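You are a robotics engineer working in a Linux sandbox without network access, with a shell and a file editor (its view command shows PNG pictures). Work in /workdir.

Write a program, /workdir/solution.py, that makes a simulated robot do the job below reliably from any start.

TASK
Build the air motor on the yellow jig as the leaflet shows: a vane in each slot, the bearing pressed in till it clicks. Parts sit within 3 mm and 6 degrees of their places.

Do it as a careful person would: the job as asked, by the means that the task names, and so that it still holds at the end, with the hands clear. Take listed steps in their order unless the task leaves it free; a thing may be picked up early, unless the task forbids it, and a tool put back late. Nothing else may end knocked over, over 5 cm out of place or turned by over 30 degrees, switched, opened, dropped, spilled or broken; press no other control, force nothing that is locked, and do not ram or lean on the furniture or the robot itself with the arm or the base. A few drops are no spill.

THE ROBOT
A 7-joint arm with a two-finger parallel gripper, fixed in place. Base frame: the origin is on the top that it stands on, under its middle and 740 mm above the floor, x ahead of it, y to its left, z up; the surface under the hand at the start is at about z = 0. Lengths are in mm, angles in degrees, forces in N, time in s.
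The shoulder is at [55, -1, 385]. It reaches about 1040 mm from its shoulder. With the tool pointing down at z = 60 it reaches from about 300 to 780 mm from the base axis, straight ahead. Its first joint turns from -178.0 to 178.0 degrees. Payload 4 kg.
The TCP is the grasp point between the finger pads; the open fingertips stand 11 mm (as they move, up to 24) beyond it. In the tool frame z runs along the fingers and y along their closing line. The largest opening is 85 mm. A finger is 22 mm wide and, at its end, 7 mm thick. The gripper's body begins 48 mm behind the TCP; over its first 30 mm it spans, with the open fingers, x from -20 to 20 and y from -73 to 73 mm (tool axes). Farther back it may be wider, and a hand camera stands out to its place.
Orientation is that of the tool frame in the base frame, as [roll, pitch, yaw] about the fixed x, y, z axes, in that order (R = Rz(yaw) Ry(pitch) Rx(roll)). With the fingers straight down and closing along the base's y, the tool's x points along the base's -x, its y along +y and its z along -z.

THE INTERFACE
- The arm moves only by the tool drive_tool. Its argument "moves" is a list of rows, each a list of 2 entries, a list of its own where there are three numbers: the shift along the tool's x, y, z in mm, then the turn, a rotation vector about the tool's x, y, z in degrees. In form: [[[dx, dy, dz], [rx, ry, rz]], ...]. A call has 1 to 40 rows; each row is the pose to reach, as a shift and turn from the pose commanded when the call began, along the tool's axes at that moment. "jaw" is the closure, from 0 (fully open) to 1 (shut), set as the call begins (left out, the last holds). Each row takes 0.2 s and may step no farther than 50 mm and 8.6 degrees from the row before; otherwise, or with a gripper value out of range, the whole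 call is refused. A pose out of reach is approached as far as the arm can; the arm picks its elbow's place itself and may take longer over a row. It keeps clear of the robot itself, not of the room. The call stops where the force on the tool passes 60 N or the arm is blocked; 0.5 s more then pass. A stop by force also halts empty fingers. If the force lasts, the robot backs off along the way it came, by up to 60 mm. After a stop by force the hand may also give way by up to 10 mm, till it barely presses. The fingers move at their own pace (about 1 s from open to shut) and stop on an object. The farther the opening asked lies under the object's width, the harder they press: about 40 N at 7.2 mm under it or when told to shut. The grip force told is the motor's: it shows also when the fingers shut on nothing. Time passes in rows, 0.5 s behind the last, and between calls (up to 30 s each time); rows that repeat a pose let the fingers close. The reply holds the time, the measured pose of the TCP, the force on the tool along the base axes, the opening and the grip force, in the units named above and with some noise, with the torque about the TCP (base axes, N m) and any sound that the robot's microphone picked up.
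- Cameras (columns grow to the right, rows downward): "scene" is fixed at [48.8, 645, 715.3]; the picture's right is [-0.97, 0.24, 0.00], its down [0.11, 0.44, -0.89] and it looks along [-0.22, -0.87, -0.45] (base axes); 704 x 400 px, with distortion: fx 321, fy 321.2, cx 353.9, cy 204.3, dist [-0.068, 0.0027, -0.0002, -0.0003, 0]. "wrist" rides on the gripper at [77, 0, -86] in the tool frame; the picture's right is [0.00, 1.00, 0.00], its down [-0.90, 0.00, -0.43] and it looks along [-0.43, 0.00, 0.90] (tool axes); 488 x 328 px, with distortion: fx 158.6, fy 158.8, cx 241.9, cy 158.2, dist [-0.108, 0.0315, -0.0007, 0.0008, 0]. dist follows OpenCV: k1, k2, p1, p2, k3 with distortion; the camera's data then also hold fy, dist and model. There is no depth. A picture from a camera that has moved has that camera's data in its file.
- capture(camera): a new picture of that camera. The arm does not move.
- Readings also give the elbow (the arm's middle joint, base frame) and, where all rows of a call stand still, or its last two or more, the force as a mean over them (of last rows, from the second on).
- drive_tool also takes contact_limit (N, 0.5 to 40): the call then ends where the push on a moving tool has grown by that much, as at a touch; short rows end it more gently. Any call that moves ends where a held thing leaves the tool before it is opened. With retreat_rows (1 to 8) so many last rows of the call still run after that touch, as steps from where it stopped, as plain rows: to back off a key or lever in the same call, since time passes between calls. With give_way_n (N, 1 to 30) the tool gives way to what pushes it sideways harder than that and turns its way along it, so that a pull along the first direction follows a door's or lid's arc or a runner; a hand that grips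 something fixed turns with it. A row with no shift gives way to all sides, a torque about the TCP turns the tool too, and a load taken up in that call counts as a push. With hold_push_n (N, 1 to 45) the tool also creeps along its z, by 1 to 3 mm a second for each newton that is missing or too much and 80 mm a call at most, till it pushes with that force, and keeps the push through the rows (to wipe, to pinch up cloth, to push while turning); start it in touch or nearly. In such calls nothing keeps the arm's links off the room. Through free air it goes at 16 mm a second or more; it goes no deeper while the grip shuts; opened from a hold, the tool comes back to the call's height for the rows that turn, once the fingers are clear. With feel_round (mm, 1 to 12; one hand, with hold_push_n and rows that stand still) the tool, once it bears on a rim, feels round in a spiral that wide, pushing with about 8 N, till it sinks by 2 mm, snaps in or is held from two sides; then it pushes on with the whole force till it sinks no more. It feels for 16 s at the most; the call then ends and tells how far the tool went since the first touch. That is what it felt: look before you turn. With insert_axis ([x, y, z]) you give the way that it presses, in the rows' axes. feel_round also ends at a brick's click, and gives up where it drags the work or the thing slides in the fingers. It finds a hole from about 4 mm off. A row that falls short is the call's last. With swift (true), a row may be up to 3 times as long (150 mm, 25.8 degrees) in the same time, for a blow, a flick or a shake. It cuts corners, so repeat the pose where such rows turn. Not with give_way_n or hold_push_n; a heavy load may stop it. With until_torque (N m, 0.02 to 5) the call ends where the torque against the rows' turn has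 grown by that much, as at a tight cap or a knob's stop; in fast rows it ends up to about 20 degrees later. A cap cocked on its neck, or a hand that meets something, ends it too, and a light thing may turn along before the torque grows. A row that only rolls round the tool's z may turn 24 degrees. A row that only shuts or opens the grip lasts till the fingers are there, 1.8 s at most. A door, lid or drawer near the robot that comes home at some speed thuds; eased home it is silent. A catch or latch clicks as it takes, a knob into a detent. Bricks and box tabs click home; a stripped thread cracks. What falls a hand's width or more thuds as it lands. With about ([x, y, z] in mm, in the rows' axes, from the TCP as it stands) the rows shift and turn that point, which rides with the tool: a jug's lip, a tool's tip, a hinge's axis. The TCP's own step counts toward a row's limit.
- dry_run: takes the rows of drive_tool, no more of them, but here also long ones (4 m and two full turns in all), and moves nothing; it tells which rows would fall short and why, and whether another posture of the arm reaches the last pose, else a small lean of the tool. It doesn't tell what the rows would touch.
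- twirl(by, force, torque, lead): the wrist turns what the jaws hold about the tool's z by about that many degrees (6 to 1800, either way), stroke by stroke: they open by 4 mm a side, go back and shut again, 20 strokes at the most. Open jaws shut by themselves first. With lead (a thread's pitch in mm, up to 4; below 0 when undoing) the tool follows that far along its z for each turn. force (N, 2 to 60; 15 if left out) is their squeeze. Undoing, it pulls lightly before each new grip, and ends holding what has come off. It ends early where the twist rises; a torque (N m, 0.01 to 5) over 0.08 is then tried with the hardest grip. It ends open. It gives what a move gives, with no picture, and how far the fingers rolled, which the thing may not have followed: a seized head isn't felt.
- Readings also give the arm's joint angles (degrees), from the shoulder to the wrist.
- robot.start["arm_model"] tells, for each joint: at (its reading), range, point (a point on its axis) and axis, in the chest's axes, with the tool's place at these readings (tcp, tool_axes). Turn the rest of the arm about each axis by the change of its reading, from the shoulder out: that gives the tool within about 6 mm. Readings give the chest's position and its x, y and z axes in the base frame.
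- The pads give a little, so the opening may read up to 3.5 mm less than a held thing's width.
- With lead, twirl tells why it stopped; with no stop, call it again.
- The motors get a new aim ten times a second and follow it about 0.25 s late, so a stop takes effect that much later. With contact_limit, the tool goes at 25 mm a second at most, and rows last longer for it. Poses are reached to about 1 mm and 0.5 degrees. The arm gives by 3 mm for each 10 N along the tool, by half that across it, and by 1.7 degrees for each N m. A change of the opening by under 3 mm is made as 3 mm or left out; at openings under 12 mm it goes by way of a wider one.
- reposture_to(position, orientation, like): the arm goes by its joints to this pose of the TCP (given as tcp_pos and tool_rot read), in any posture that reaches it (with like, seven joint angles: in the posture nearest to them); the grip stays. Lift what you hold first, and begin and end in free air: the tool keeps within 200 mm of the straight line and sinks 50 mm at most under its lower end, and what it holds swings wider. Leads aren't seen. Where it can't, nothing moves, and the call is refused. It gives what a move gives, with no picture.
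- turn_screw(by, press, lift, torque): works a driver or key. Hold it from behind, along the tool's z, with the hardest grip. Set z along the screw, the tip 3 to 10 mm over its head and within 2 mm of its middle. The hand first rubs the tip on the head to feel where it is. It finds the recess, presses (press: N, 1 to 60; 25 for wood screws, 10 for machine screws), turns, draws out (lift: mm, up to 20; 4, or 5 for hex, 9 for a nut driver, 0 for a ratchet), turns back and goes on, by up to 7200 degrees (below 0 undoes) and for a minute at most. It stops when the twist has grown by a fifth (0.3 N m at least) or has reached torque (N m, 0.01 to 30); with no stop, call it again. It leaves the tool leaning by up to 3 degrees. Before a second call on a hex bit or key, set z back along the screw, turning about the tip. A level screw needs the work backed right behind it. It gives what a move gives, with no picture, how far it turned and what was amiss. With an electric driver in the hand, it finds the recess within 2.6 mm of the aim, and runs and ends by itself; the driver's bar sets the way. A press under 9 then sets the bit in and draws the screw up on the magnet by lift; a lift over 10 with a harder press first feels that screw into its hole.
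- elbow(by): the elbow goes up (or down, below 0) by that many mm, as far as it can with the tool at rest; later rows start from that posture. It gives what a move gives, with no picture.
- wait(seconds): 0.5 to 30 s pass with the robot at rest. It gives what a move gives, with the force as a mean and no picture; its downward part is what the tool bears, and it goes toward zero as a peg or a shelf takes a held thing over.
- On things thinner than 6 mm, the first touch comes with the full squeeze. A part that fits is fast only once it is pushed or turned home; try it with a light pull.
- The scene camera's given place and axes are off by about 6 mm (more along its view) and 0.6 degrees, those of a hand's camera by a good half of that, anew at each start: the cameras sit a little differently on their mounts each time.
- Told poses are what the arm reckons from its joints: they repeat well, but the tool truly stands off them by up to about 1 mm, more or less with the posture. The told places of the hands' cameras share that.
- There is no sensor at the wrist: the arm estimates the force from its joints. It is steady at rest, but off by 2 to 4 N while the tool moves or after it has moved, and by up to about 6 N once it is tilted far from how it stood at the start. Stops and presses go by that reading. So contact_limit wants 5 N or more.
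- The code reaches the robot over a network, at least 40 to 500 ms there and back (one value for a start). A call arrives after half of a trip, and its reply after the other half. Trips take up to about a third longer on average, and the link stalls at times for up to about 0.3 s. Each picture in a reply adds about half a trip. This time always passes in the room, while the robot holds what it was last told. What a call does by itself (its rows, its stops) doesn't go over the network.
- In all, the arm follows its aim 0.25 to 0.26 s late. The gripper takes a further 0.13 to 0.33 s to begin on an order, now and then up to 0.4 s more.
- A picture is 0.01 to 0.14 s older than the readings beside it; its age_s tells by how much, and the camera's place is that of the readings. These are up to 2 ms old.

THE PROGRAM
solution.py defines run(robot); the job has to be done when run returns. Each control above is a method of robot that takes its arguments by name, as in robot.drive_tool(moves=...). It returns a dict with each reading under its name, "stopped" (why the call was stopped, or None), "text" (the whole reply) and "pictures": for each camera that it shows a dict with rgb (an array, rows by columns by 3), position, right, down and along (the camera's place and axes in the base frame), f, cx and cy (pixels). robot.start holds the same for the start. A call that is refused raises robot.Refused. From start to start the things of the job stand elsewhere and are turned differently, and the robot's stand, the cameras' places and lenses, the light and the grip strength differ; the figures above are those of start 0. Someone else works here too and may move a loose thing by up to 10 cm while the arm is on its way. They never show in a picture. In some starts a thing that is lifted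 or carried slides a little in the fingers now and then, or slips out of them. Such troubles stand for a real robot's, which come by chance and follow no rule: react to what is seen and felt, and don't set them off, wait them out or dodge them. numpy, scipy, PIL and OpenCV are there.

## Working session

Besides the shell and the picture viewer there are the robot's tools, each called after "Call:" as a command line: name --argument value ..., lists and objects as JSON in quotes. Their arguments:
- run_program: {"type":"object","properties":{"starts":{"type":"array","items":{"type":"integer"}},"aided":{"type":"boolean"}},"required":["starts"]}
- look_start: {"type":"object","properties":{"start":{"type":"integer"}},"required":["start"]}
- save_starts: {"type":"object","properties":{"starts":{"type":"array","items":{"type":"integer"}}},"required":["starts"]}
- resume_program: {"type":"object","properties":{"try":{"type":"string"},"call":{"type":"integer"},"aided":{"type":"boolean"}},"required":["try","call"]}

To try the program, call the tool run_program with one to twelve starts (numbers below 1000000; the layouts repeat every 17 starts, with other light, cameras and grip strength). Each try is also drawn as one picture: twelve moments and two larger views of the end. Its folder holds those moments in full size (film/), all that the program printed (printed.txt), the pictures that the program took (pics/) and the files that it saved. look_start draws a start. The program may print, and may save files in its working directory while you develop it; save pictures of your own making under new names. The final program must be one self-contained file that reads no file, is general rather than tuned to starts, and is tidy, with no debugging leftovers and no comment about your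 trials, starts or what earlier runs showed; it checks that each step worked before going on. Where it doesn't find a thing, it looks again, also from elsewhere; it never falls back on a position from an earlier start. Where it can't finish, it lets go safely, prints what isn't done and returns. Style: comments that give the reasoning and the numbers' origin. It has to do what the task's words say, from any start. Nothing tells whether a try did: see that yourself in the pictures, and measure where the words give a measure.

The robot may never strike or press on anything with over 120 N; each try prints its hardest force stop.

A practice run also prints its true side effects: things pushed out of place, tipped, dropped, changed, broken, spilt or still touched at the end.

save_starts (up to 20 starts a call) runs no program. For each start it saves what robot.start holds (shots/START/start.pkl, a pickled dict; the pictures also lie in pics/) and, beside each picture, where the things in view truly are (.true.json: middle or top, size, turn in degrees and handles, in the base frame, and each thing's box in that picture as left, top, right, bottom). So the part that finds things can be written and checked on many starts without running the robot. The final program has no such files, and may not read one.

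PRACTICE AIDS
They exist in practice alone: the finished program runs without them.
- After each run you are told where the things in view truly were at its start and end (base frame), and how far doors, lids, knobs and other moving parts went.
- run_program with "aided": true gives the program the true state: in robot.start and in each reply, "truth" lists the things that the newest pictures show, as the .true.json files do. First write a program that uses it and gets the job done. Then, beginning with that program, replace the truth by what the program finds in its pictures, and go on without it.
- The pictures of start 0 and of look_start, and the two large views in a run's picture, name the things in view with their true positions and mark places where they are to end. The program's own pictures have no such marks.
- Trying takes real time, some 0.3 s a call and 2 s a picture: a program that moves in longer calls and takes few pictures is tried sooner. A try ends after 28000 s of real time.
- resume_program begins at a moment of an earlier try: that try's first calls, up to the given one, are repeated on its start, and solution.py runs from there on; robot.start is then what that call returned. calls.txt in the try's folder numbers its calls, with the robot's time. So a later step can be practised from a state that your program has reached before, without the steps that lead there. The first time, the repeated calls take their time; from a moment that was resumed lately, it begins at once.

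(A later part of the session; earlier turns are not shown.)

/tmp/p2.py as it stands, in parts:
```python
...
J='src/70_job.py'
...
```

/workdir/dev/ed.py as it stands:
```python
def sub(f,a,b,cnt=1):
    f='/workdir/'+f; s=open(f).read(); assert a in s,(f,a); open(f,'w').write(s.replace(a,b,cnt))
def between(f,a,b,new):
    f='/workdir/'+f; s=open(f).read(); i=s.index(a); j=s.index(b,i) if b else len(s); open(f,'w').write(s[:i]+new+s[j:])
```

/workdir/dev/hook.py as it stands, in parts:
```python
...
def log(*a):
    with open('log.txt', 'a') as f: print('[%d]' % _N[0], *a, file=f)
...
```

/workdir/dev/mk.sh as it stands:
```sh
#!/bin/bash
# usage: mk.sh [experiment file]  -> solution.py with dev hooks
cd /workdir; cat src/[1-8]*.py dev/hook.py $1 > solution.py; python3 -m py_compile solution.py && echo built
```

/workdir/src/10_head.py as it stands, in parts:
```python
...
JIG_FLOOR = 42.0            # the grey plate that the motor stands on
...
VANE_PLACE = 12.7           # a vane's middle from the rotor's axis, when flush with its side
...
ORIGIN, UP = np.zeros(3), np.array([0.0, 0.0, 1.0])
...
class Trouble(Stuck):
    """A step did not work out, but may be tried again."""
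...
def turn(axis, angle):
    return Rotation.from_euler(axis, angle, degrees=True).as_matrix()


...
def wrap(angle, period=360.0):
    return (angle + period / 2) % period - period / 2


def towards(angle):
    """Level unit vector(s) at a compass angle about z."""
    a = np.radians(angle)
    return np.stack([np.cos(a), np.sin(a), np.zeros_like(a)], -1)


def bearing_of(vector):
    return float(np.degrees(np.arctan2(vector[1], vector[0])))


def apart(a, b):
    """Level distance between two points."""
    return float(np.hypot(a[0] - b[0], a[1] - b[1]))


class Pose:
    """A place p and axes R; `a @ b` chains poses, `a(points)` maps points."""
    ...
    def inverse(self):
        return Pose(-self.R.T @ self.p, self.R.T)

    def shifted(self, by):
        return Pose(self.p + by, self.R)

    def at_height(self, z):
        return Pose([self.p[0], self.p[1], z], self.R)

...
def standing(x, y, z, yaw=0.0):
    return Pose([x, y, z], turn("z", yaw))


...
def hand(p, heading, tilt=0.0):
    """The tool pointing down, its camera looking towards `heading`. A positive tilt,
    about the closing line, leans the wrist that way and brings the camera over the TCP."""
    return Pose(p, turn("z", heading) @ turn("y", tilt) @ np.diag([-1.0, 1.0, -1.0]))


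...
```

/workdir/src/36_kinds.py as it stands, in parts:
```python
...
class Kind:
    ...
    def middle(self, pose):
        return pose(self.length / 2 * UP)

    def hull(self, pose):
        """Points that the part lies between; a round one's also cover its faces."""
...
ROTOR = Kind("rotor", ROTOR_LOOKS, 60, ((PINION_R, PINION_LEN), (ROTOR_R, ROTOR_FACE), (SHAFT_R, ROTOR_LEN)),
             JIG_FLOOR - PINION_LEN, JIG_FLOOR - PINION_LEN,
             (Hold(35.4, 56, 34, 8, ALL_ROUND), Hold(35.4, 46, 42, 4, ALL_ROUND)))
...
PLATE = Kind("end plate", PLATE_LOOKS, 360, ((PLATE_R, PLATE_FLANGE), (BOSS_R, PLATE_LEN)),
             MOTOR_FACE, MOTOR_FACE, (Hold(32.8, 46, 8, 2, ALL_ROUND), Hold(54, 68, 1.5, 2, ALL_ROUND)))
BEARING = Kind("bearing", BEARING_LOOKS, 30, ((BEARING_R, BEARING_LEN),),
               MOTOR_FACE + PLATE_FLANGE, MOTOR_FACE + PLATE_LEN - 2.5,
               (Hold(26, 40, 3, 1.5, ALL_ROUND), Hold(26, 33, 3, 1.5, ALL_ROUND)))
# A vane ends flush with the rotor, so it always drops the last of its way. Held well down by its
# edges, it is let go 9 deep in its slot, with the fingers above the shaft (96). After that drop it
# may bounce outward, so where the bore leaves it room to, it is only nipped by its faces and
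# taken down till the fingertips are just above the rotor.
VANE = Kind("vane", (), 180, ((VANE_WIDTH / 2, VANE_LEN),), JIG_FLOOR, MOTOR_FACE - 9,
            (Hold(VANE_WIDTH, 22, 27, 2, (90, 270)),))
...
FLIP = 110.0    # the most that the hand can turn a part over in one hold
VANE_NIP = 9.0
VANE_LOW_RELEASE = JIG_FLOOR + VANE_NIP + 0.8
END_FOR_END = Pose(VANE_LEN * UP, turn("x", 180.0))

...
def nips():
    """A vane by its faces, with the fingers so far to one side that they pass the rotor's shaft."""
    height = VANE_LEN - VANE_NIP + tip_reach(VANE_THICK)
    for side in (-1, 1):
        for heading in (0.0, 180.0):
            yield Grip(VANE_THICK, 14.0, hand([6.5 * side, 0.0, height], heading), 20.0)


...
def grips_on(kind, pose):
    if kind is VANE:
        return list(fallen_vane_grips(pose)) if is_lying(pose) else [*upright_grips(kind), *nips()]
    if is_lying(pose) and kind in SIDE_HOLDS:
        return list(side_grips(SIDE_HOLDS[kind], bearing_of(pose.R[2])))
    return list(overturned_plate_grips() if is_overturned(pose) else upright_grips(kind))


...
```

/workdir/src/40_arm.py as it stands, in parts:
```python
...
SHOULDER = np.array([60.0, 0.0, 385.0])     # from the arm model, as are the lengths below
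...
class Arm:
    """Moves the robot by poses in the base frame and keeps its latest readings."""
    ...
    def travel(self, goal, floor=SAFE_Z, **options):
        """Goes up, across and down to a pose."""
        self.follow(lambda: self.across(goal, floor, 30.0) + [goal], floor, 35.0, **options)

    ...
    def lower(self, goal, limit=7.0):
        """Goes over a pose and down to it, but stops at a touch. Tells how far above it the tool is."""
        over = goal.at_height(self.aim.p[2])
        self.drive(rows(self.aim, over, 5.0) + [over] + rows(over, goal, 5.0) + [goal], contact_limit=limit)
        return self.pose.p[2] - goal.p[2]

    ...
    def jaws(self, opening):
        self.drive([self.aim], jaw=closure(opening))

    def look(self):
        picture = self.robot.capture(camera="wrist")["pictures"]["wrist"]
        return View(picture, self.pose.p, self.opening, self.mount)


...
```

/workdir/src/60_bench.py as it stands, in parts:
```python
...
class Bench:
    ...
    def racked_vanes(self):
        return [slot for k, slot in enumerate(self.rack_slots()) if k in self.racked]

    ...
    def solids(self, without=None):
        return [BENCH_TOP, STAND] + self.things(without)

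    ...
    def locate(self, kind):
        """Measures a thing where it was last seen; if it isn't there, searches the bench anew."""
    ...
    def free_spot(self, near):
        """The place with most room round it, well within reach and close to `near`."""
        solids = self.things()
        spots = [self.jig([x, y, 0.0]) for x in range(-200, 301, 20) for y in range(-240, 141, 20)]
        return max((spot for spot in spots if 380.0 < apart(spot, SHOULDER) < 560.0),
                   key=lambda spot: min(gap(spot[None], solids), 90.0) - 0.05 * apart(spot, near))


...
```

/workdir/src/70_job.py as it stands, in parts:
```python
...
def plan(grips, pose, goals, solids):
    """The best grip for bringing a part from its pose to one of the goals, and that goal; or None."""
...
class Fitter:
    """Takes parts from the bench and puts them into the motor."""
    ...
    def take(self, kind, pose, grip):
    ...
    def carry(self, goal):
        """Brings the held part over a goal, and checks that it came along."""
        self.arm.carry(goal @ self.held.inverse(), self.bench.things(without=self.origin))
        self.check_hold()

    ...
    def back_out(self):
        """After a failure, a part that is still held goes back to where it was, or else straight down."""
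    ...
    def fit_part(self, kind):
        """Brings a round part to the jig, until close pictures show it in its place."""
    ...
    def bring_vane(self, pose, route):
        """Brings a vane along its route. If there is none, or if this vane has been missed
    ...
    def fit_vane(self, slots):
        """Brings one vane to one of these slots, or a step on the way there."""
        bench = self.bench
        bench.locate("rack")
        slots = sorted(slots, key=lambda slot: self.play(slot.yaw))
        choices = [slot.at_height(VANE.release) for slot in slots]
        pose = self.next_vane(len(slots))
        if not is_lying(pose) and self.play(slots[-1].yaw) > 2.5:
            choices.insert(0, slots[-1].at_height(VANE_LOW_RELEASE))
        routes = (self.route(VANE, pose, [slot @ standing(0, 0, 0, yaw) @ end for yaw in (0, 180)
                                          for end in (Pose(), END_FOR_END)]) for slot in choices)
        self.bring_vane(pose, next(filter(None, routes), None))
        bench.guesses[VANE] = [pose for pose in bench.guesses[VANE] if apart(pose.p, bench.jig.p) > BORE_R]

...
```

View /workdir/dev/m.png

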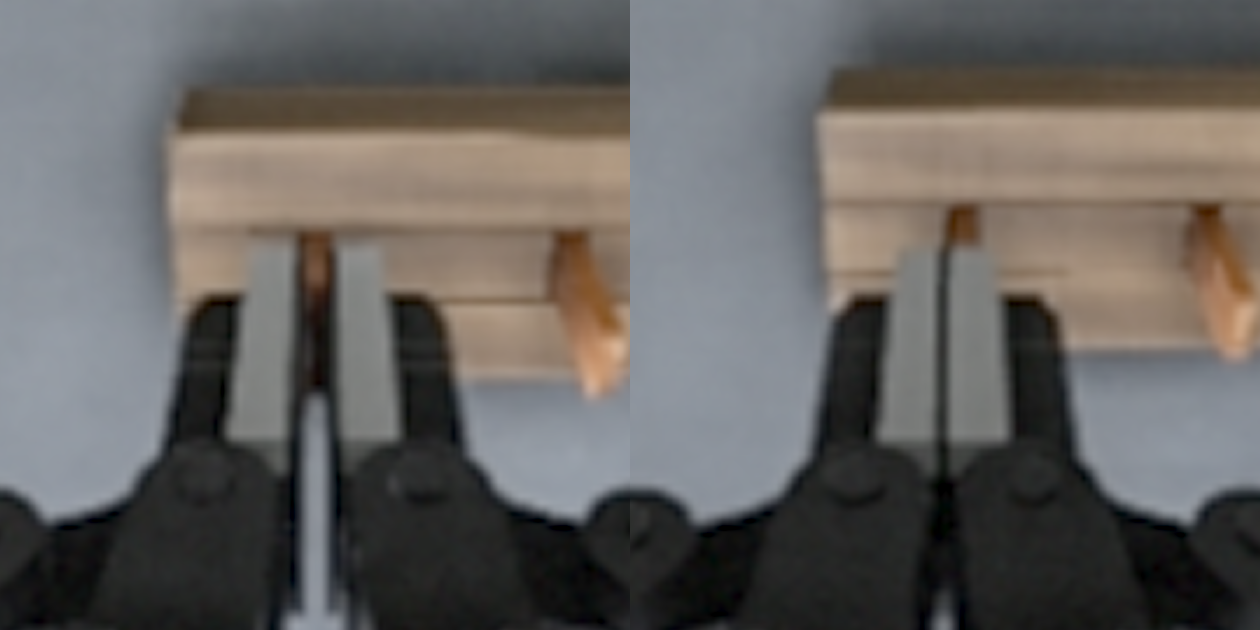

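```bash
cd /workdir && cat > dev/e16.py <<'EOF'
def run(robot):
    global VANE_NIP
    a = Arm(robot); f = Fitter(a); b = f.bench; f.fit_part(ROTOR); b.locate('rack'); J = b.jig
    VAR = [(9.0, 3.0), (9.0, -3.0), (6.5, 0.0), (6.5, 0.0)]; k0 = int(abs(J.p[0] * 10)) % 4
    for k, yaw in enumerate((60, 120, 0, 180)):
        VANE_NIP, tilt = VAR[(k + k0) % 4]
        R = b.built[ROTOR]; y = min(R.yaw + np.arange(0, 360, 60), key=lambda y: abs(wrap(y - J.yaw - yaw)))
        r0 = VANE_PLACE + (1.4 if tilt < 0 else 0)
        slot = standing(*((R.p + r0 * towards(y))[:2]), JIG_FLOOR + VANE_NIP + 0.8 + (0.9 if tilt > 0 else 0), y) @ Pose(R=turn('y', tilt))
        pose = min(b.racked_vanes(), key=lambda v: apart(v.p, SHOULDER))
        route = plan(list(nips()), pose, [slot, slot @ standing(0, 0, 0, 180)], b.solids(without=pose))
        if not route: log('RES noroute'); continue
        try:
            f.bring_vane(pose, route)
        except Trouble as t:
            log('RES', VANE_NIP, tilt, 'LOST'); continue
        a.travel(hand(J([0, 0, 135]), bearing_of(J.p - SHOULDER) + 180), jaw=0.0); v = a.look()
        T = [t for t in v.truth if t['name'] == 'fibre vane' and apart(t['centre'], slot.p) < 9]; C = [t['centre'] for t in v.truth if t['name'] == 'slotted rotor']
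        log('RES', VANE_NIP, tilt, yaw, ['%.1f/%d' % (apart(t['centre'], C[0]), t['tilt']) for t in T])
EOF
dev/mk.sh dev/e16.py
```

```text
built
```

Call:
run_program --starts '[17,0,2,5,7,8,10,11,12,13,14,16]' --aided true

```text
start 17: the program ran to its end; ended at 227 s after 92 calls; force stops 0; side effects: none; picture: runs/035_start17/film.png
truly, at the start (base frame, mm): slotted rotor middle [591.0, -326.0, 38.0], turned -67.0 degrees; motor cylinder middle [387.0, -353.0, 19.0], turned 144.0 degrees; end plate middle [528.0, -187.0, 8.0], turned -117.0 degrees; rotor bearing middle [443.0, -565.0, 4.0], turned -164.0 degrees; rotor block middle [354.0, -71.0, 15.0], turned -45.0 degrees
truly, at the end (base frame, mm): slotted rotor middle [453.0, -255.0, 58.0], turned 14.0 degrees; motor cylinder middle [387.0, -353.0, 19.0], turned 144.0 degrees; fibre vane middle [466.0, -251.0, 61.0], turned 15.0 degrees; fibre vane middle [462.0, -264.0, 61.0], turned -46.0 degrees; end plate middle [528.0, -187.0, 8.0], turned -117.0 degrees; rotor bearing middle [443.0, -565.0, 4.0], turned -164.0 degrees; rotor block middle [354.0, -71.0, 15.0], turned -45.0 degrees; leaflet middle [705.0, -115.0, 133.0], turned -41.0 degrees; vane rack middle [612.0, -472.0, 10.0], turned -49.0 degrees

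start 0: the program ran to its end; ended at 208 s after 92 calls; force stops 0; side effects: none; picture: runs/035_start0/film.png
truly, at the start (base frame, mm): slotted rotor middle [591.0, -326.0, 38.0], turned -67.0 degrees; motor cylinder middle [387.0, -353.0, 19.0], turned 144.0 degrees; end plate middle [528.0, -187.0, 8.0], turned -117.0 degrees; rotor bearing middle [443.0, -565.0, 4.0], turned -164.0 degrees
truly, at the end (base frame, mm): slotted rotor middle [452.0, -254.0, 58.0], turned 14.0 degrees; motor cylinder middle [387.0, -353.0, 19.0], turned 144.0 degrees; fibre vane middle [465.0, -251.0, 61.0], turned 15.0 degrees; fibre vane middle [456.0, -242.0, 61.0], turned -105.0 degrees; fibre vane middle [461.0, -263.0, 61.0], turned -46.0 degrees; end plate middle [528.0, -187.0, 8.0], turned -117.0 degrees; rotor bearing middle [443.0, -565.0, 4.0], turned -164.0 degrees; rotor block middle [354.0, -71.0, 15.0], turned -45.0 degrees; leaflet middle [705.0, -115.0, 133.0], turned -41.0 degrees; vane rack middle [612.0, -472.0, 10.0], turned -49.0 degrees

start 2: the program ran to its end; ended at 221 s after 100 calls; force stops 0; side effects: none; picture: runs/035_start2/film.png
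truly, at the start (base frame, mm): slotted rotor middle [335.0, -153.0, 46.0], turned 58.0 degrees; motor cylinder middle [251.0, -203.0, 19.0], turned 54.0 degrees; fibre vane middle [545.0, -257.0, 25.0], turned 46.0 degrees; fibre vane middle [571.0, -282.0, 25.0], turned 46.0 degrees; fibre vane middle [597.0, -307.0, 25.0], turned 46.0 degrees; fibre vane middle [623.0, -332.0, 25.0], turned 46.0 degrees; fibre vane middle [649.0, -357.0, 25.0], turned 46.0 degrees; end plate middle [366.0, -316.0, 8.0], turned 174.0 degrees; rotor bearing middle [533.0, -64.0, 4.0], turned -141.0 degrees; vane rack middle [584.0, -295.0, 10.0], turned -44.0 degrees
truly, at the end (base frame, mm): slotted rotor middle [382.0, -184.0, 58.0], turned 134.0 degrees; motor cylinder middle [251.0, -203.0, 19.0], turned 54.0 degrees; fibre vane middle [395.0, -180.0, 61.0], turned 14.0 degrees; fibre vane middle [385.0, -172.0, 61.0], turned -103.0 degrees; fibre vane middle [391.0, -193.0, 61.0], turned -45.0 degrees; fibre vane middle [301.0, -118.0, 2.0], turned -131.0 degrees; fibre vane middle [623.0, -332.0, 25.0], turned 46.0 degrees; fibre vane middle [649.0, -357.0, 25.0], turned 46.0 degrees; end plate middle [366.0, -316.0, 8.0], turned 174.0 degrees; rotor bearing middle [533.0, -64.0, 4.0], turned -141.0 degrees; rotor block middle [283.0, 0.0, 15.0], turned -45.0 degrees; vane rack middle [584.0, -295.0, 10.0], turned -44.0 degrees; leaflet middle [538.0, 120.0, 133.0], turned -43.0 degrees

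start 5: the program ran to its end; ended at 246 s after 101 calls; force stops 0; side effects: none; picture: runs/035_start5/film.png
truly, at the start (base frame, mm): slotted rotor middle [326.0, -293.0, 38.0], turned 115.0 degrees; motor cylinder middle [469.0, -137.0, 19.0], turned 68.0 degrees; fibre vane middle [523.0, -403.0, 25.0], turned 70.0 degrees; fibre vane middle [557.0, -415.0, 25.0], turned 70.0 degrees; fibre vane middle [590.0, -428.0, 25.0], turned 70.0 degrees; fibre vane middle [624.0, -440.0, 25.0], turned 70.0 degrees; fibre vane middle [658.0, -453.0, 25.0], turned 70.0 degrees; fibre vane middle [692.0, -465.0, 25.0], turned 70.0 degrees; end plate middle [360.0, -382.0, 8.0], turned 68.0 degrees; rotor bearing middle [638.0, -315.0, 4.0], turned 116.0 degrees; leaflet middle [730.0, -142.0, 133.0], turned -49.0 degrees; rotor block middle [354.0, -71.0, 15.0], turned -45.0 degrees
truly, at the end (base frame, mm): slotted rotor middle [453.0, -255.0, 58.0], turned -165.0 degrees; motor cylinder middle [469.0, -137.0, 19.0], turned 68.0 degrees; fibre vane middle [466.0, -251.0, 61.0], turned -167.0 degrees; fibre vane middle [546.0, -115.0, 2.0], turned 136.0 degrees; fibre vane middle [462.0, -264.0, 61.0], turned 133.0 degrees; fibre vane middle [657.0, -453.0, 25.0], turned 70.0 degrees; fibre vane middle [691.0, -465.0, 25.0], turned 70.0 degrees; end plate middle [360.0, -382.0, 8.0], turned 68.0 degrees; rotor bearing middle [638.0, -315.0, 4.0], turned 116.0 degrees; rotor block middle [354.0, -71.0, 15.0], turned -45.0 degrees; vane rack middle [607.0, -434.0, 10.0], turned -20.0 degrees; leaflet middle [730.0, -142.0, 133.0], turned -49.0 degrees

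start 7: the program ran to its end; ended at 203 s after 90 calls; force stops 0; side effects: none; picture: runs/035_start7/film.png
truly, at the start (base frame, mm): slotted rotor middle [524.0, -175.0, 38.0], turned 174.0 degrees; motor cylinder middle [238.0, -251.0, 19.0], turned 65.0 degrees; end plate middle [362.0, -421.0, 8.0], turned 121.0 degrees; rotor bearing middle [572.0, -283.0, 4.0], turned -173.0 degrees; vane rack middle [635.0, -431.0, 10.0], turned -20.0 degrees; leaflet middle [736.0, -155.0, 133.0], turned -43.0 degrees; rotor block middle [354.0, -71.0, 15.0], turned -45.0 degrees
truly, at the end (base frame, mm): slotted rotor middle [452.0, -254.0, 58.0], turned -105.0 degrees; motor cylinder middle [238.0, -251.0, 19.0], turned 65.0 degrees; fibre vane middle [465.0, -251.0, 61.0], turned -163.0 degrees; fibre vane middle [456.0, -242.0, 61.0], turned 75.0 degrees; fibre vane middle [461.0, -263.0, 61.0], turned 135.0 degrees; end plate middle [362.0, -421.0, 8.0], turned 121.0 degrees; rotor bearing middle [572.0, -283.0, 4.0], turned -173.0 degrees; rotor block middle [354.0, -71.0, 15.0], turned -45.0 degrees; vane rack middle [634.0, -431.0, 10.0], turned -20.0 degrees; leaflet middle [736.0, -155.0, 133.0], turned -43.0 degrees

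start 8: the program ran to its end; ended at 220 s after 100 calls; force stops 0; side effects: none; picture: runs/035_start8/film.png
truly, at the start (base frame, mm): slotted rotor middle [260.0, -130.0, 38.0], turned 61.0 degrees; motor cylinder middle [144.0, -153.0, 19.0], turned 80.0 degrees; fibre vane middle [449.0, -288.0, 25.0], turned 45.0 degrees; fibre vane middle [475.0, -313.0, 25.0], turned 45.0 degrees; fibre vane middle [551.0, -390.0, 25.0], turned 45.0 degrees; fibre vane middle [577.0, -415.0, 25.0], turned 45.0 degrees; end plate middle [437.0, -84.0, 8.0], turned -155.0 degrees; rotor bearing middle [302.0, -264.0, 4.0], turned 64.0 degrees; vane rack middle [513.0, -351.0, 10.0], turned -45.0 degrees
truly, at the end (base frame, mm): slotted rotor middle [382.0, -184.0, 58.0], turned 133.0 degrees; motor cylinder middle [144.0, -153.0, 19.0], turned 80.0 degrees; fibre vane middle [395.0, -181.0, 61.0], turned 13.0 degrees; fibre vane middle [395.0, -80.0, 2.0], turned 2.0 degrees; fibre vane middle [391.0, -193.0, 61.0], turned -47.0 degrees; fibre vane middle [551.0, -389.0, 25.0], turned 45.0 degrees; fibre vane middle [576.0, -415.0, 25.0], turned 45.0 degrees; end plate middle [437.0, -84.0, 8.0], turned -155.0 degrees; rotor bearing middle [302.0, -264.0, 4.0], turned 64.0 degrees; rotor block middle [283.0, 0.0, 15.0], turned -45.0 degrees; vane rack middle [513.0, -351.0, 10.0], turned -45.0 degrees; leaflet middle [526.0, 88.0, 133.0], turned -40.0 degrees

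start 10: the program ran to its end; ended at 255 s after 103 calls; force stops 0; side effects: none; picture: runs/035_start10/film.png
truly, at the start (base frame, mm): slotted rotor middle [335.0, -148.0, 38.0], turned 55.0 degrees; motor cylinder middle [436.0, -39.0, 19.0], turned -163.0 degrees; fibre vane middle [350.0, -279.0, 25.0], turned 73.0 degrees; fibre vane middle [385.0, -289.0, 25.0], turned 73.0 degrees; fibre vane middle [419.0, -300.0, 25.0], turned 73.0 degrees; fibre vane middle [453.0, -310.0, 25.0], turned 73.0 degrees; fibre vane middle [488.0, -321.0, 25.0], turned 73.0 degrees; fibre vane middle [522.0, -331.0, 25.0], turned 73.0 degrees; end plate middle [563.0, -155.0, 8.0], turned 38.0 degrees; rotor bearing middle [668.0, -355.0, 4.0], turned -27.0 degrees; vane rack middle [436.0, -305.0, 10.0], turned -17.0 degrees; leaflet middle [705.0, 39.0, 133.0], turned -43.0 degrees; rotor block middle [318.0, 35.0, 15.0], turned -45.0 degrees
truly, at the end (base frame, mm): slotted rotor middle [417.0, -148.0, 58.0], turned 137.0 degrees; motor cylinder middle [436.0, -39.0, 19.0], turned -163.0 degrees; fibre vane middle [429.0, -145.0, 61.0], turned -164.0 degrees; fibre vane middle [438.0, -96.0, 7.0], turned -68.0 degrees; fibre vane middle [549.0, -256.0, 2.0], turned 35.0 degrees; fibre vane middle [488.0, -321.0, 25.0], turned 73.0 degrees; fibre vane middle [522.0, -331.0, 25.0], turned 73.0 degrees; end plate middle [563.0, -155.0, 8.0], turned 38.0 degrees; rotor bearing middle [668.0, -355.0, 4.0], turned -27.0 degrees; vane rack middle [436.0, -305.0, 10.0], turned -17.0 degrees; rotor block middle [318.0, 35.0, 15.0], turned -45.0 degrees; leaflet middle [705.0, 39.0, 133.0], turned -43.0 degrees

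start 11: the program ran to its end; ended at 220 s after 100 calls; force stops 0; side effects: none; picture: runs/035_start11/film.png
truly, at the start (base frame, mm): slotted rotor middle [451.0, 175.0, 38.0], turned 68.0 degrees; motor cylinder middle [291.0, -107.0, 19.0], turned -58.0 degrees; fibre vane middle [590.0, -10.0, 25.0], turned 90.0 degrees; fibre vane middle [626.0, -10.0, 25.0], turned 90.0 degrees; fibre vane middle [662.0, -10.0, 25.0], turned 90.0 degrees; fibre vane middle [698.0, -10.0, 25.0], turned 90.0 degrees; fibre vane middle [734.0, -10.0, 25.0], turned 90.0 degrees; end plate middle [792.0, 176.0, 8.0], turned -160.0 degrees; rotor bearing middle [668.0, -120.0, 4.0], turned 109.0 degrees; leaflet middle [501.0, 369.0, 133.0], turned 4.0 degrees; rotor block middle [250.0, 100.0, 15.0], turned 0.0 degrees; vane rack middle [680.0, -10.0, 10.0], turned 0.0 degrees
truly, at the end (base frame, mm): slotted rotor middle [450.0, 40.0, 58.0], turned 120.0 degrees; motor cylinder middle [291.0, -107.0, 19.0], turned -58.0 degrees; fibre vane middle [457.0, 51.0, 61.0], turned -122.0 degrees; fibre vane middle [444.0, 51.0, 61.0], turned 119.0 degrees; fibre vane middle [463.0, 40.0, 61.0], turned 179.0 degrees; end plate middle [792.0, 176.0, 8.0], turned -160.0 degrees; rotor bearing middle [668.0, -120.0, 4.0], turned 109.0 degrees; rotor block middle [250.0, 100.0, 15.0], turned 0.0 degrees; vane rack middle [680.0, -10.0, 10.0], turned 0.0 degrees; leaflet middle [501.0, 369.0, 133.0], turned 4.0 degrees

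start 12: the program ran to its end; ended at 251 s after 100 calls; force stops 0; side effects: none; picture: runs/035_start12/film.png
truly, at the start (base frame, mm): slotted rotor middle [597.0, -254.0, 38.0], turned 72.0 degrees; motor cylinder middle [273.0, -223.0, 19.0], turned -160.0 degrees; fibre vane middle [511.0, -388.0, 25.0], turned 55.0 degrees; fibre vane middle [541.0, -408.0, 25.0], turned 55.0 degrees; fibre vane middle [570.0, -429.0, 25.0], turned 55.0 degrees; fibre vane middle [600.0, -449.0, 25.0], turned 55.0 degrees; fibre vane middle [630.0, -470.0, 25.0], turned 55.0 degrees; fibre vane middle [659.0, -490.0, 25.0], turned 55.0 degrees; end plate middle [484.0, -317.0, 8.0], turned -133.0 degrees; rotor bearing middle [413.0, -400.0, 4.0], turned -133.0 degrees; vane rack middle [585.0, -439.0, 10.0], turned -35.0 degrees
truly, at the end (base frame, mm): slotted rotor middle [417.0, -219.0, 58.0], turned 135.0 degrees; motor cylinder middle [273.0, -223.0, 19.0], turned -160.0 degrees; fibre vane middle [429.0, -216.0, 61.0], turned -165.0 degrees; fibre vane middle [420.0, -207.0, 61.0], turned 75.0 degrees; fibre vane middle [426.0, -228.0, 61.0], turned 135.0 degrees; fibre vane middle [630.0, -470.0, 25.0], turned 55.0 degrees; fibre vane middle [659.0, -490.0, 25.0], turned 55.0 degrees; end plate middle [484.0, -317.0, 8.0], turned -133.0 degrees; rotor bearing middle [413.0, -400.0, 4.0], turned -133.0 degrees; rotor block middle [318.0, -35.0, 15.0], turned -45.0 degrees; leaflet middle [629.0, -4.0, 133.0], turned -48.0 degrees; vane rack middle [585.0, -439.0, 10.0], turned -35.0 degrees

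start 13: the program ran to its end; ended at 222 s after 101 calls; force stops 0; side effects: none; picture: runs/035_start13/film.png
truly, at the start (base frame, mm): slotted rotor middle [294.0, 76.0, 38.0], turned -33.0 degrees; motor cylinder middle [303.0, -163.0, 19.0], turned -140.0 degrees; fibre vane middle [488.0, -244.0, 25.0], turned 69.0 degrees; fibre vane middle [521.0, -257.0, 25.0], turned 69.0 degrees; fibre vane middle [555.0, -270.0, 25.0], turned 69.0 degrees; end plate middle [512.0, -488.0, 8.0], turned -67.0 degrees; rotor bearing middle [778.0, -219.0, 4.0], turned 103.0 degrees; leaflet middle [681.0, 70.0, 133.0], turned -31.0 degrees; vane rack middle [572.0, -276.0, 10.0], turned -21.0 degrees; rotor block middle [389.0, 36.0, 15.0], turned -45.0 degrees
truly, at the end (base frame, mm): slotted rotor middle [488.0, -148.0, 58.0], turned -45.0 degrees; motor cylinder middle [303.0, -163.0, 19.0], turned -140.0 degrees; fibre vane middle [500.0, -145.0, 61.0], turned -167.0 degrees; fibre vane middle [492.0, -136.0, 61.0], turned 75.0 degrees; fibre vane middle [573.0, -226.0, 5.0], turned -131.0 degrees; end plate middle [512.0, -488.0, 8.0], turned -67.0 degrees; rotor bearing middle [778.0, -219.0, 4.0], turned 103.0 degrees; vane rack middle [572.0, -277.0, 10.0], turned -21.0 degrees; rotor block middle [389.0, 36.0, 15.0], turned -45.0 degrees; leaflet middle [681.0, 70.0, 133.0], turned -31.0 degrees

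start 14: the program ran to its end; ended at 216 s after 99 calls; force stops 0; side effects: none; picture: runs/035_start14/film.png
truly, at the start (base frame, mm): slotted rotor middle [571.0, -203.0, 38.0], turned -47.0 degrees; motor cylinder middle [478.0, -27.0, 19.0], turned 165.0 degrees; end plate middle [725.0, -509.0, 8.0], turned 166.0 degrees; rotor bearing middle [679.0, -372.0, 4.0], turned 90.0 degrees; vane rack middle [407.0, -389.0, 10.0], turned -71.0 degrees
truly, at the end (base frame, mm): slotted rotor middle [453.0, -184.0, 58.0], turned 14.0 degrees; motor cylinder middle [478.0, -27.0, 19.0], turned 165.0 degrees; fibre vane middle [467.0, -180.0, 61.0], turned 15.0 degrees; fibre vane middle [456.0, -171.0, 61.0], turned -105.0 degrees; fibre vane middle [462.0, -193.0, 61.0], turned -46.0 degrees; fibre vane middle [425.0, -440.0, 25.0], turned 19.0 degrees; fibre vane middle [437.0, -474.0, 25.0], turned 19.0 degrees; end plate middle [725.0, -509.0, 8.0], turned 166.0 degrees; rotor bearing middle [679.0, -372.0, 4.0], turned 90.0 degrees; rotor block middle [354.0, 0.0, 15.0], turned -45.0 degrees; vane rack middle [407.0, -389.0, 10.0], turned -71.0 degrees; leaflet middle [649.0, 75.0, 133.0], turned -39.0 degrees

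start 16: the program ran to its end; ended at 239 s after 98 calls; force stops 0; side effects: none; picture: runs/035_start16/film.png
truly, at the start (base frame, mm): slotted rotor middle [408.0, -248.0, 38.0], turned -111.0 degrees; motor cylinder middle [371.0, -131.0, 19.0], turned -104.0 degrees; fibre vane middle [583.0, -305.0, 25.0], turned 49.0 degrees; fibre vane middle [610.0, -328.0, 25.0], turned 49.0 degrees; fibre vane middle [637.0, -352.0, 25.0], turned 49.0 degrees; fibre vane middle [664.0, -375.0, 25.0], turned 49.0 degrees; fibre vane middle [691.0, -399.0, 25.0], turned 49.0 degrees; fibre vane middle [719.0, -423.0, 25.0], turned 49.0 degrees; end plate middle [646.0, -67.0, 8.0], turned 38.0 degrees; rotor bearing middle [542.0, -476.0, 4.0], turned -69.0 degrees; rotor block middle [424.0, 0.0, 15.0], turned -45.0 degrees; leaflet middle [819.0, -4.0, 133.0], turned -44.0 degrees
truly, at the end (base frame, mm): slotted rotor middle [524.0, -184.0, 58.0], turned -45.0 degrees; motor cylinder middle [371.0, -131.0, 19.0], turned -104.0 degrees; fibre vane middle [536.0, -180.0, 61.0], turned 14.0 degrees; fibre vane middle [573.0, -75.0, 2.0], turned -29.0 degrees; fibre vane middle [533.0, -192.0, 61.0], turned -45.0 degrees; fibre vane middle [691.0, -399.0, 25.0], turned 49.0 degrees; fibre vane middle [718.0, -422.0, 25.0], turned 49.0 degrees; end plate middle [646.0, -67.0, 8.0], turned 38.0 degrees; rotor bearing middle [542.0, -476.0, 4.0], turned -69.0 degrees; rotor block middle [424.0, 0.0, 15.0], turned -45.0 degrees; vane rack middle [650.0, -363.0, 10.0], turned -41.0 degrees; leaflet middle [819.0, -4.0, 133.0], turned -44.0 degrees
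```

```bash
cd /workdir && for d in runs/035_*; do grep -h RES $d/log.txt | sed "s/^\[[0-9]*\] RES//; s/$/ ${d#*start}/"; done | sort | awk '{k=$1" "$2; s[k]=s[k]" "$3":"$4"("$5")"} END{for(k in s) print k, s[k]}' | tr -d "'"; grep -h "tap (" runs/035_*/log.txt | grep -vc "(0.0, 0.0)"
```

```text
noroute 7  :()
noroute 0  :()
9.0 3.0  0:[12.7/0](12) 0:[12.7/0](2) 180:[](11) 60:[12.4/0](13) 60:[12.6/0](10) 60:[12.6/0](16) 60:[13.3/0](8) 60:[13.6/0](17) 60:[14.3/0](14) 60:[14.3/0](5)
9.0 -3.0  120:[12.4/0](17) 120:[12.6/0](13) 120:[13.6/0](14) 120:[](10) 120:[](16) 120:[](5) 120:[](8) 180:[12.7/0](12) 180:[](2) 60:[13.0/0](11) 60:[13.3/0](7) 60:[13.6/0](0)
noroute 17  :()
6.5 0.0  0:[12.7/0](0) 0:[12.7/0](14) 0:[12.7/0](17) 0:[12.7/0](5) 0:[12.7/0](7) 0:[12.7/0](8) 0:[12.8/0](16) 0:[13.0/0](11) 0:[](10) 0:[](13) 120:[12.4/0](12) 120:[12.4/0](2) 120:[12.6/0](0) 120:[13.6/0](7) 120:[](11) 180:[12.7/0](16) 180:[12.7/0](5) 180:[](10) 180:[](13) 180:[](14) 180:[](8) 60:[12.4/0](12) 60:[13.6/0](2)
3
```

```bash
cd /workdir && cat > /tmp/p6.py <<'EOF'
exec(open('dev/ed.py').read())
J='src/70_job.py'; K='src/36_kinds.py'
between(K,'''# A vane ends flush''','''VANE = Kind''','''# A vane ends flush with the rotor, so it always drops the last of its way. Held well down by its
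# edges, it is let go 9 deep in its slot, with the fingers above the shaft (96).
''')
sub(K,'''VANE_NIP = 9.0
VANE_LOW_RELEASE = JIG_FLOOR + VANE_NIP + 0.8
''','''# After that drop it may bounce outward. So where the bore leaves it room to, it is only nipped by
# its faces and taken down till the fingertips are just above the rotor. It leans outward by
# 3 degrees then: landing on its outer corner, it rocks inward, against the end of the slot.
VANE_NIP = 9.0
LOW_RELEASE = Pose((JIG_FLOOR + VANE_NIP + 1.7) * UP, turn("y", 3.0))
''')
sub(J,"choices.insert(0, slots[-1].at_height(VANE_LOW_RELEASE))","choices.insert(0, slots[-1].at_height(0.0) @ LOW_RELEASE)")
EOF
python3 /tmp/p6.py; cat > dev/e17.py <<'EOF'
# drops each round part once, in an odd state, and lets the program recover
import random
_bring = Fitter.bring
def _bring2(self, kind, pose, route):
    a, B = self.arm, self.bench
    if not hasattr(self, 'rng'): self.rng = random.Random(int(B.jig.p[0] * 1000)); self.did = set()
    rng = self.rng
    if kind is VANE or kind in self.did: return _bring(self, kind, pose, route)
    self.did.add(kind)
    mode = rng.choice(['tumble', 'tumble', 'edge', 'motor'] if kind is not BEARING else ['edge', 'motor'])
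    if mode == 'tumble':
        spot, rise, tilt = B.free_spot(B.jig([rng.uniform(-150, 150), rng.uniform(-200, 100), 0])), 25, 103 if kind is PLATE else 85
    elif mode == 'edge':
        spot, rise, tilt = B.jig([rng.choice([-1, 1]) * rng.uniform(68, 80), rng.uniform(-35, 35), 0]), 30, 0
    else:
        spot, rise, tilt = B.jig(rng.uniform(3, 16) * towards(rng.uniform(0, 360))), 62 if kind is ROTOR else 105, 0
        if kind is ROTOR: spot = B.jig([rng.uniform(-10, 10), rng.uniform(3, 12), 0])
    goals = []
    for yaw in range(0, 360, 30):
        for spin in range(0, 360, 30):
            g = standing(0, 0, 0, yaw) @ Pose(R=turn('y', tilt)) @ standing(0, 0, 0, spin); g = g.shifted(spot - kind.middle(g))
            goals.append(g.shifted((rise - kind.hull(g)[:, 2].min()) * UP))
    rng.shuffle(goals)
    r = plan(grips_on(kind, pose), pose, goals[:60], B.solids(without=pose))
    if not r: log('DROP at none'); return _bring(self, kind, pose, route)
    self.take(kind, pose, r[0]); self.carry(r[1]); a.lower(r[1] @ self.held.inverse())
    log('DROP at %s-%s' % (kind.name[:3], mode)); a.jaws(r[0].opening); self.back_out()
    raise Trouble('dropped')
Fitter.bring = _bring2
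EOF
dev/mk.sh dev/e17.py
```

```text
built
```

Call:
run_program --starts '[0,2,5,7,8,10,12,13]' --aided true

```text
start 0: the program ran to its end; ended at 1062 s after 424 calls; force stops 0; side effects: none; picture: runs/036_start0/film.png
truly, at the start (base frame, mm): slotted rotor middle [591.0, -326.0, 38.0], turned -67.0 degrees; motor cylinder middle [387.0, -353.0, 19.0], turned 144.0 degrees; end plate middle [528.0, -187.0, 8.0], turned -117.0 degrees; rotor bearing middle [443.0, -565.0, 4.0], turned -164.0 degrees
truly, at the end (base frame, mm): slotted rotor middle [453.0, -254.0, 58.0], turned 137.0 degrees; motor cylinder middle [452.0, -255.0, 61.0], turned 135.0 degrees; end plate middle [453.0, -254.0, 88.0], turned -44.0 degrees; rotor bearing middle [453.0, -254.0, 92.0], turned -149.0 degrees; rotor block middle [354.0, -71.0, 15.0], turned -45.0 degrees; leaflet middle [705.0, -115.0, 133.0], turned -41.0 degrees; vane rack middle [612.0, -473.0, 10.0], turned -49.0 degrees
The motor is built.

start 2: the program ran to its end; ended at 953 s after 412 calls; force stops 0; side effects: none; picture: runs/036_start2/film.png
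truly, at the start (base frame, mm): slotted rotor middle [335.0, -153.0, 46.0], turned 58.0 degrees; motor cylinder middle [251.0, -203.0, 19.0], turned 54.0 degrees; fibre vane middle [545.0, -257.0, 25.0], turned 46.0 degrees; fibre vane middle [571.0, -282.0, 25.0], turned 46.0 degrees; fibre vane middle [597.0, -307.0, 25.0], turned 46.0 degrees; fibre vane middle [623.0, -332.0, 25.0], turned 46.0 degrees; fibre vane middle [649.0, -357.0, 25.0], turned 46.0 degrees; end plate middle [366.0, -316.0, 8.0], turned 174.0 degrees; rotor bearing middle [533.0, -64.0, 4.0], turned -141.0 degrees; vane rack middle [584.0, -295.0, 10.0], turned -44.0 degrees
truly, at the end (base frame, mm): slotted rotor middle [382.0, -184.0, 58.0], turned 134.0 degrees; motor cylinder middle [382.0, -184.0, 61.0], turned -45.0 degrees; end plate middle [382.0, -184.0, 88.0], turned -46.0 degrees; rotor bearing middle [382.0, -184.0, 92.0], turned -76.0 degrees; rotor block middle [283.0, 0.0, 15.0], turned -45.0 degrees; vane rack middle [584.0, -295.0, 10.0], turned -44.0 degrees; leaflet middle [538.0, 120.0, 133.0], turned -43.0 degrees
The motor is built.

start 5: the program ran to its end; ended at 1087 s after 416 calls; force stops 0; side effects: none; picture: runs/036_start5/film.png
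truly, at the start (base frame, mm): slotted rotor middle [326.0, -293.0, 38.0], turned 115.0 degrees; motor cylinder middle [469.0, -137.0, 19.0], turned 68.0 degrees; fibre vane middle [523.0, -403.0, 25.0], turned 70.0 degrees; fibre vane middle [557.0, -415.0, 25.0], turned 70.0 degrees; fibre vane middle [590.0, -428.0, 25.0], turned 70.0 degrees; fibre vane middle [624.0, -440.0, 25.0], turned 70.0 degrees; fibre vane middle [658.0, -453.0, 25.0], turned 70.0 degrees; fibre vane middle [692.0, -465.0, 25.0], turned 70.0 degrees; end plate middle [360.0, -382.0, 8.0], turned 68.0 degrees; rotor bearing middle [638.0, -315.0, 4.0], turned 116.0 degrees; leaflet middle [730.0, -142.0, 133.0], turned -49.0 degrees; rotor block middle [354.0, -71.0, 15.0], turned -45.0 degrees
truly, at the end (base frame, mm): slotted rotor middle [453.0, -254.0, 58.0], turned 135.0 degrees; motor cylinder middle [453.0, -255.0, 61.0], turned -45.0 degrees; end plate middle [453.0, -254.0, 88.0], turned -43.0 degrees; rotor bearing middle [453.0, -254.0, 92.0], turned 104.0 degrees; rotor block middle [354.0, -71.0, 15.0], turned -45.0 degrees; vane rack middle [607.0, -434.0, 10.0], turned -20.0 degrees; leaflet middle [731.0, -142.0, 133.0], turned -49.0 degrees
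The motor is built.

start 7: the program ran to its end; ended at 1171 s after 447 calls; force stops 0; side effects: none; picture: runs/036_start7/film.png
truly, at the start (base frame, mm): slotted rotor middle [524.0, -175.0, 38.0], turned 174.0 degrees; motor cylinder middle [238.0, -251.0, 19.0], turned 65.0 degrees; end plate middle [362.0, -421.0, 8.0], turned 121.0 degrees; rotor bearing middle [572.0, -283.0, 4.0], turned -173.0 degrees; vane rack middle [635.0, -431.0, 10.0], turned -20.0 degrees; leaflet middle [736.0, -155.0, 133.0], turned -43.0 degrees; rotor block middle [354.0, -71.0, 15.0], turned -45.0 degrees
truly, at the end (base frame, mm): slotted rotor middle [453.0, -254.0, 58.0], turned -105.0 degrees; motor cylinder middle [453.0, -254.0, 61.0], turned -45.0 degrees; end plate middle [459.0, -251.0, 99.0], turned 143.0 degrees; rotor bearing middle [572.0, -283.0, 4.0], turned -173.0 degrees; vane rack middle [634.0, -431.0, 10.0], turned -20.0 degrees; leaflet middle [736.0, -155.0, 133.0], turned -43.0 degrees
Stopped: can't find the end plate. Not done: end plate, bearing, pressing the bearing in.

start 8: the program ran to its end; ended at 1101 s after 461 calls; force stops 0; side effects: none; picture: runs/036_start8/film.png
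truly, at the start (base frame, mm): slotted rotor middle [260.0, -130.0, 38.0], turned 61.0 degrees; motor cylinder middle [144.0, -153.0, 19.0], turned 80.0 degrees; fibre vane middle [449.0, -288.0, 25.0], turned 45.0 degrees; fibre vane middle [475.0, -313.0, 25.0], turned 45.0 degrees; fibre vane middle [551.0, -390.0, 25.0], turned 45.0 degrees; fibre vane middle [577.0, -415.0, 25.0], turned 45.0 degrees; end plate middle [437.0, -84.0, 8.0], turned -155.0 degrees; rotor bearing middle [302.0, -264.0, 4.0], turned 64.0 degrees; vane rack middle [513.0, -351.0, 10.0], turned -45.0 degrees
truly, at the end (base frame, mm): slotted rotor middle [382.0, -183.0, 58.0], turned 15.0 degrees; motor cylinder middle [382.0, -184.0, 61.0], turned -44.0 degrees; end plate middle [382.0, -183.0, 88.0], turned -43.0 degrees; rotor bearing middle [382.0, -183.0, 92.0], turned 154.0 degrees; rotor block middle [283.0, 0.0, 15.0], turned -45.0 degrees; vane rack middle [513.0, -352.0, 10.0], turned -45.0 degrees; leaflet middle [526.0, 88.0, 133.0], turned -40.0 degrees
The motor is built.

start 10: the program ran to its end; ended at 1260 s after 488 calls; force stops 0; side effects: none; picture: runs/036_start10/film.png
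truly, at the start (base frame, mm): slotted rotor middle [335.0, -148.0, 38.0], turned 55.0 degrees; motor cylinder middle [436.0, -39.0, 19.0], turned -163.0 degrees; fibre vane middle [350.0, -279.0, 25.0], turned 73.0 degrees; fibre vane middle [385.0, -289.0, 25.0], turned 73.0 degrees; fibre vane middle [419.0, -300.0, 25.0], turned 73.0 degrees; fibre vane middle [453.0, -310.0, 25.0], turned 73.0 degrees; fibre vane middle [488.0, -321.0, 25.0], turned 73.0 degrees; fibre vane middle [522.0, -331.0, 25.0], turned 73.0 degrees; end plate middle [563.0, -155.0, 8.0], turned 38.0 degrees; rotor bearing middle [668.0, -355.0, 4.0], turned -27.0 degrees; vane rack middle [436.0, -305.0, 10.0], turned -17.0 degrees; leaflet middle [705.0, 39.0, 133.0], turned -43.0 degrees; rotor block middle [318.0, 35.0, 15.0], turned -45.0 degrees
truly, at the end (base frame, mm): slotted rotor middle [417.0, -149.0, 58.0], turned 76.0 degrees; motor cylinder middle [417.0, -149.0, 61.0], turned -45.0 degrees; end plate middle [417.0, -149.0, 88.0], turned -45.0 degrees; rotor bearing middle [417.0, -149.0, 92.0], turned -12.0 degrees; vane rack middle [436.0, -304.0, 10.0], turned -17.0 degrees; rotor block middle [318.0, 35.0, 15.0], turned -45.0 degrees; leaflet middle [705.0, 39.0, 133.0], turned -43.0 degrees
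The motor is built.

start 12: the program ran to its end; ended at 1068 s after 398 calls; force stops 0; side effects: none; picture: runs/036_start12/film.png
truly, at the start (base frame, mm): slotted rotor middle [597.0, -254.0, 38.0], turned 72.0 degrees; motor cylinder middle [273.0, -223.0, 19.0], turned -160.0 degrees; fibre vane middle [511.0, -388.0, 25.0], turned 55.0 degrees; fibre vane middle [541.0, -408.0, 25.0], turned 55.0 degrees; fibre vane middle [570.0, -429.0, 25.0], turned 55.0 degrees; fibre vane middle [600.0, -449.0, 25.0], turned 55.0 degrees; fibre vane middle [630.0, -470.0, 25.0], turned 55.0 degrees; fibre vane middle [659.0, -490.0, 25.0], turned 55.0 degrees; end plate middle [484.0, -317.0, 8.0], turned -133.0 degrees; rotor bearing middle [413.0, -400.0, 4.0], turned -133.0 degrees; vane rack middle [585.0, -439.0, 10.0], turned -35.0 degrees
truly, at the end (base frame, mm): slotted rotor middle [417.0, -219.0, 58.0], turned -48.0 degrees; motor cylinder middle [417.0, -219.0, 61.0], turned -45.0 degrees; end plate middle [418.0, -219.0, 88.0], turned -44.0 degrees; rotor bearing middle [418.0, -219.0, 92.0], turned -113.0 degrees; rotor block middle [318.0, -35.0, 15.0], turned -45.0 degrees; leaflet middle [629.0, -4.0, 133.0], turned -48.0 degrees; vane rack middle [586.0, -439.0, 10.0], turned -35.0 degrees
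The motor is built.

start 13: the program ran to its end; ended at 1004 s after 415 calls; force stops 0; side effects: none; picture: runs/036_start13/film.png
truly, at the start (base frame, mm): slotted rotor middle [294.0, 76.0, 38.0], turned -33.0 degrees; motor cylinder middle [303.0, -163.0, 19.0], turned -140.0 degrees; fibre vane middle [488.0, -244.0, 25.0], turned 69.0 degrees; fibre vane middle [521.0, -257.0, 25.0], turned 69.0 degrees; fibre vane middle [555.0, -270.0, 25.0], turned 69.0 degrees; end plate middle [512.0, -488.0, 8.0], turned -67.0 degrees; rotor bearing middle [778.0, -219.0, 4.0], turned 103.0 degrees; leaflet middle [681.0, 70.0, 133.0], turned -31.0 degrees; vane rack middle [572.0, -276.0, 10.0], turned -21.0 degrees; rotor block middle [389.0, 36.0, 15.0], turned -45.0 degrees
truly, at the end (base frame, mm): slotted rotor middle [488.0, -148.0, 58.0], turned 13.0 degrees; motor cylinder middle [488.0, -148.0, 61.0], turned -45.0 degrees; end plate middle [488.0, -148.0, 88.0], turned -47.0 degrees; rotor bearing middle [488.0, -148.0, 92.0], turned 87.0 degrees; vane rack middle [571.0, -276.0, 10.0], turned -21.0 degrees; rotor block middle [389.0, 36.0, 15.0], turned -45.0 degrees; leaflet middle [681.0, 70.0, 133.0], turned -31.0 degrees
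The motor is built.
```

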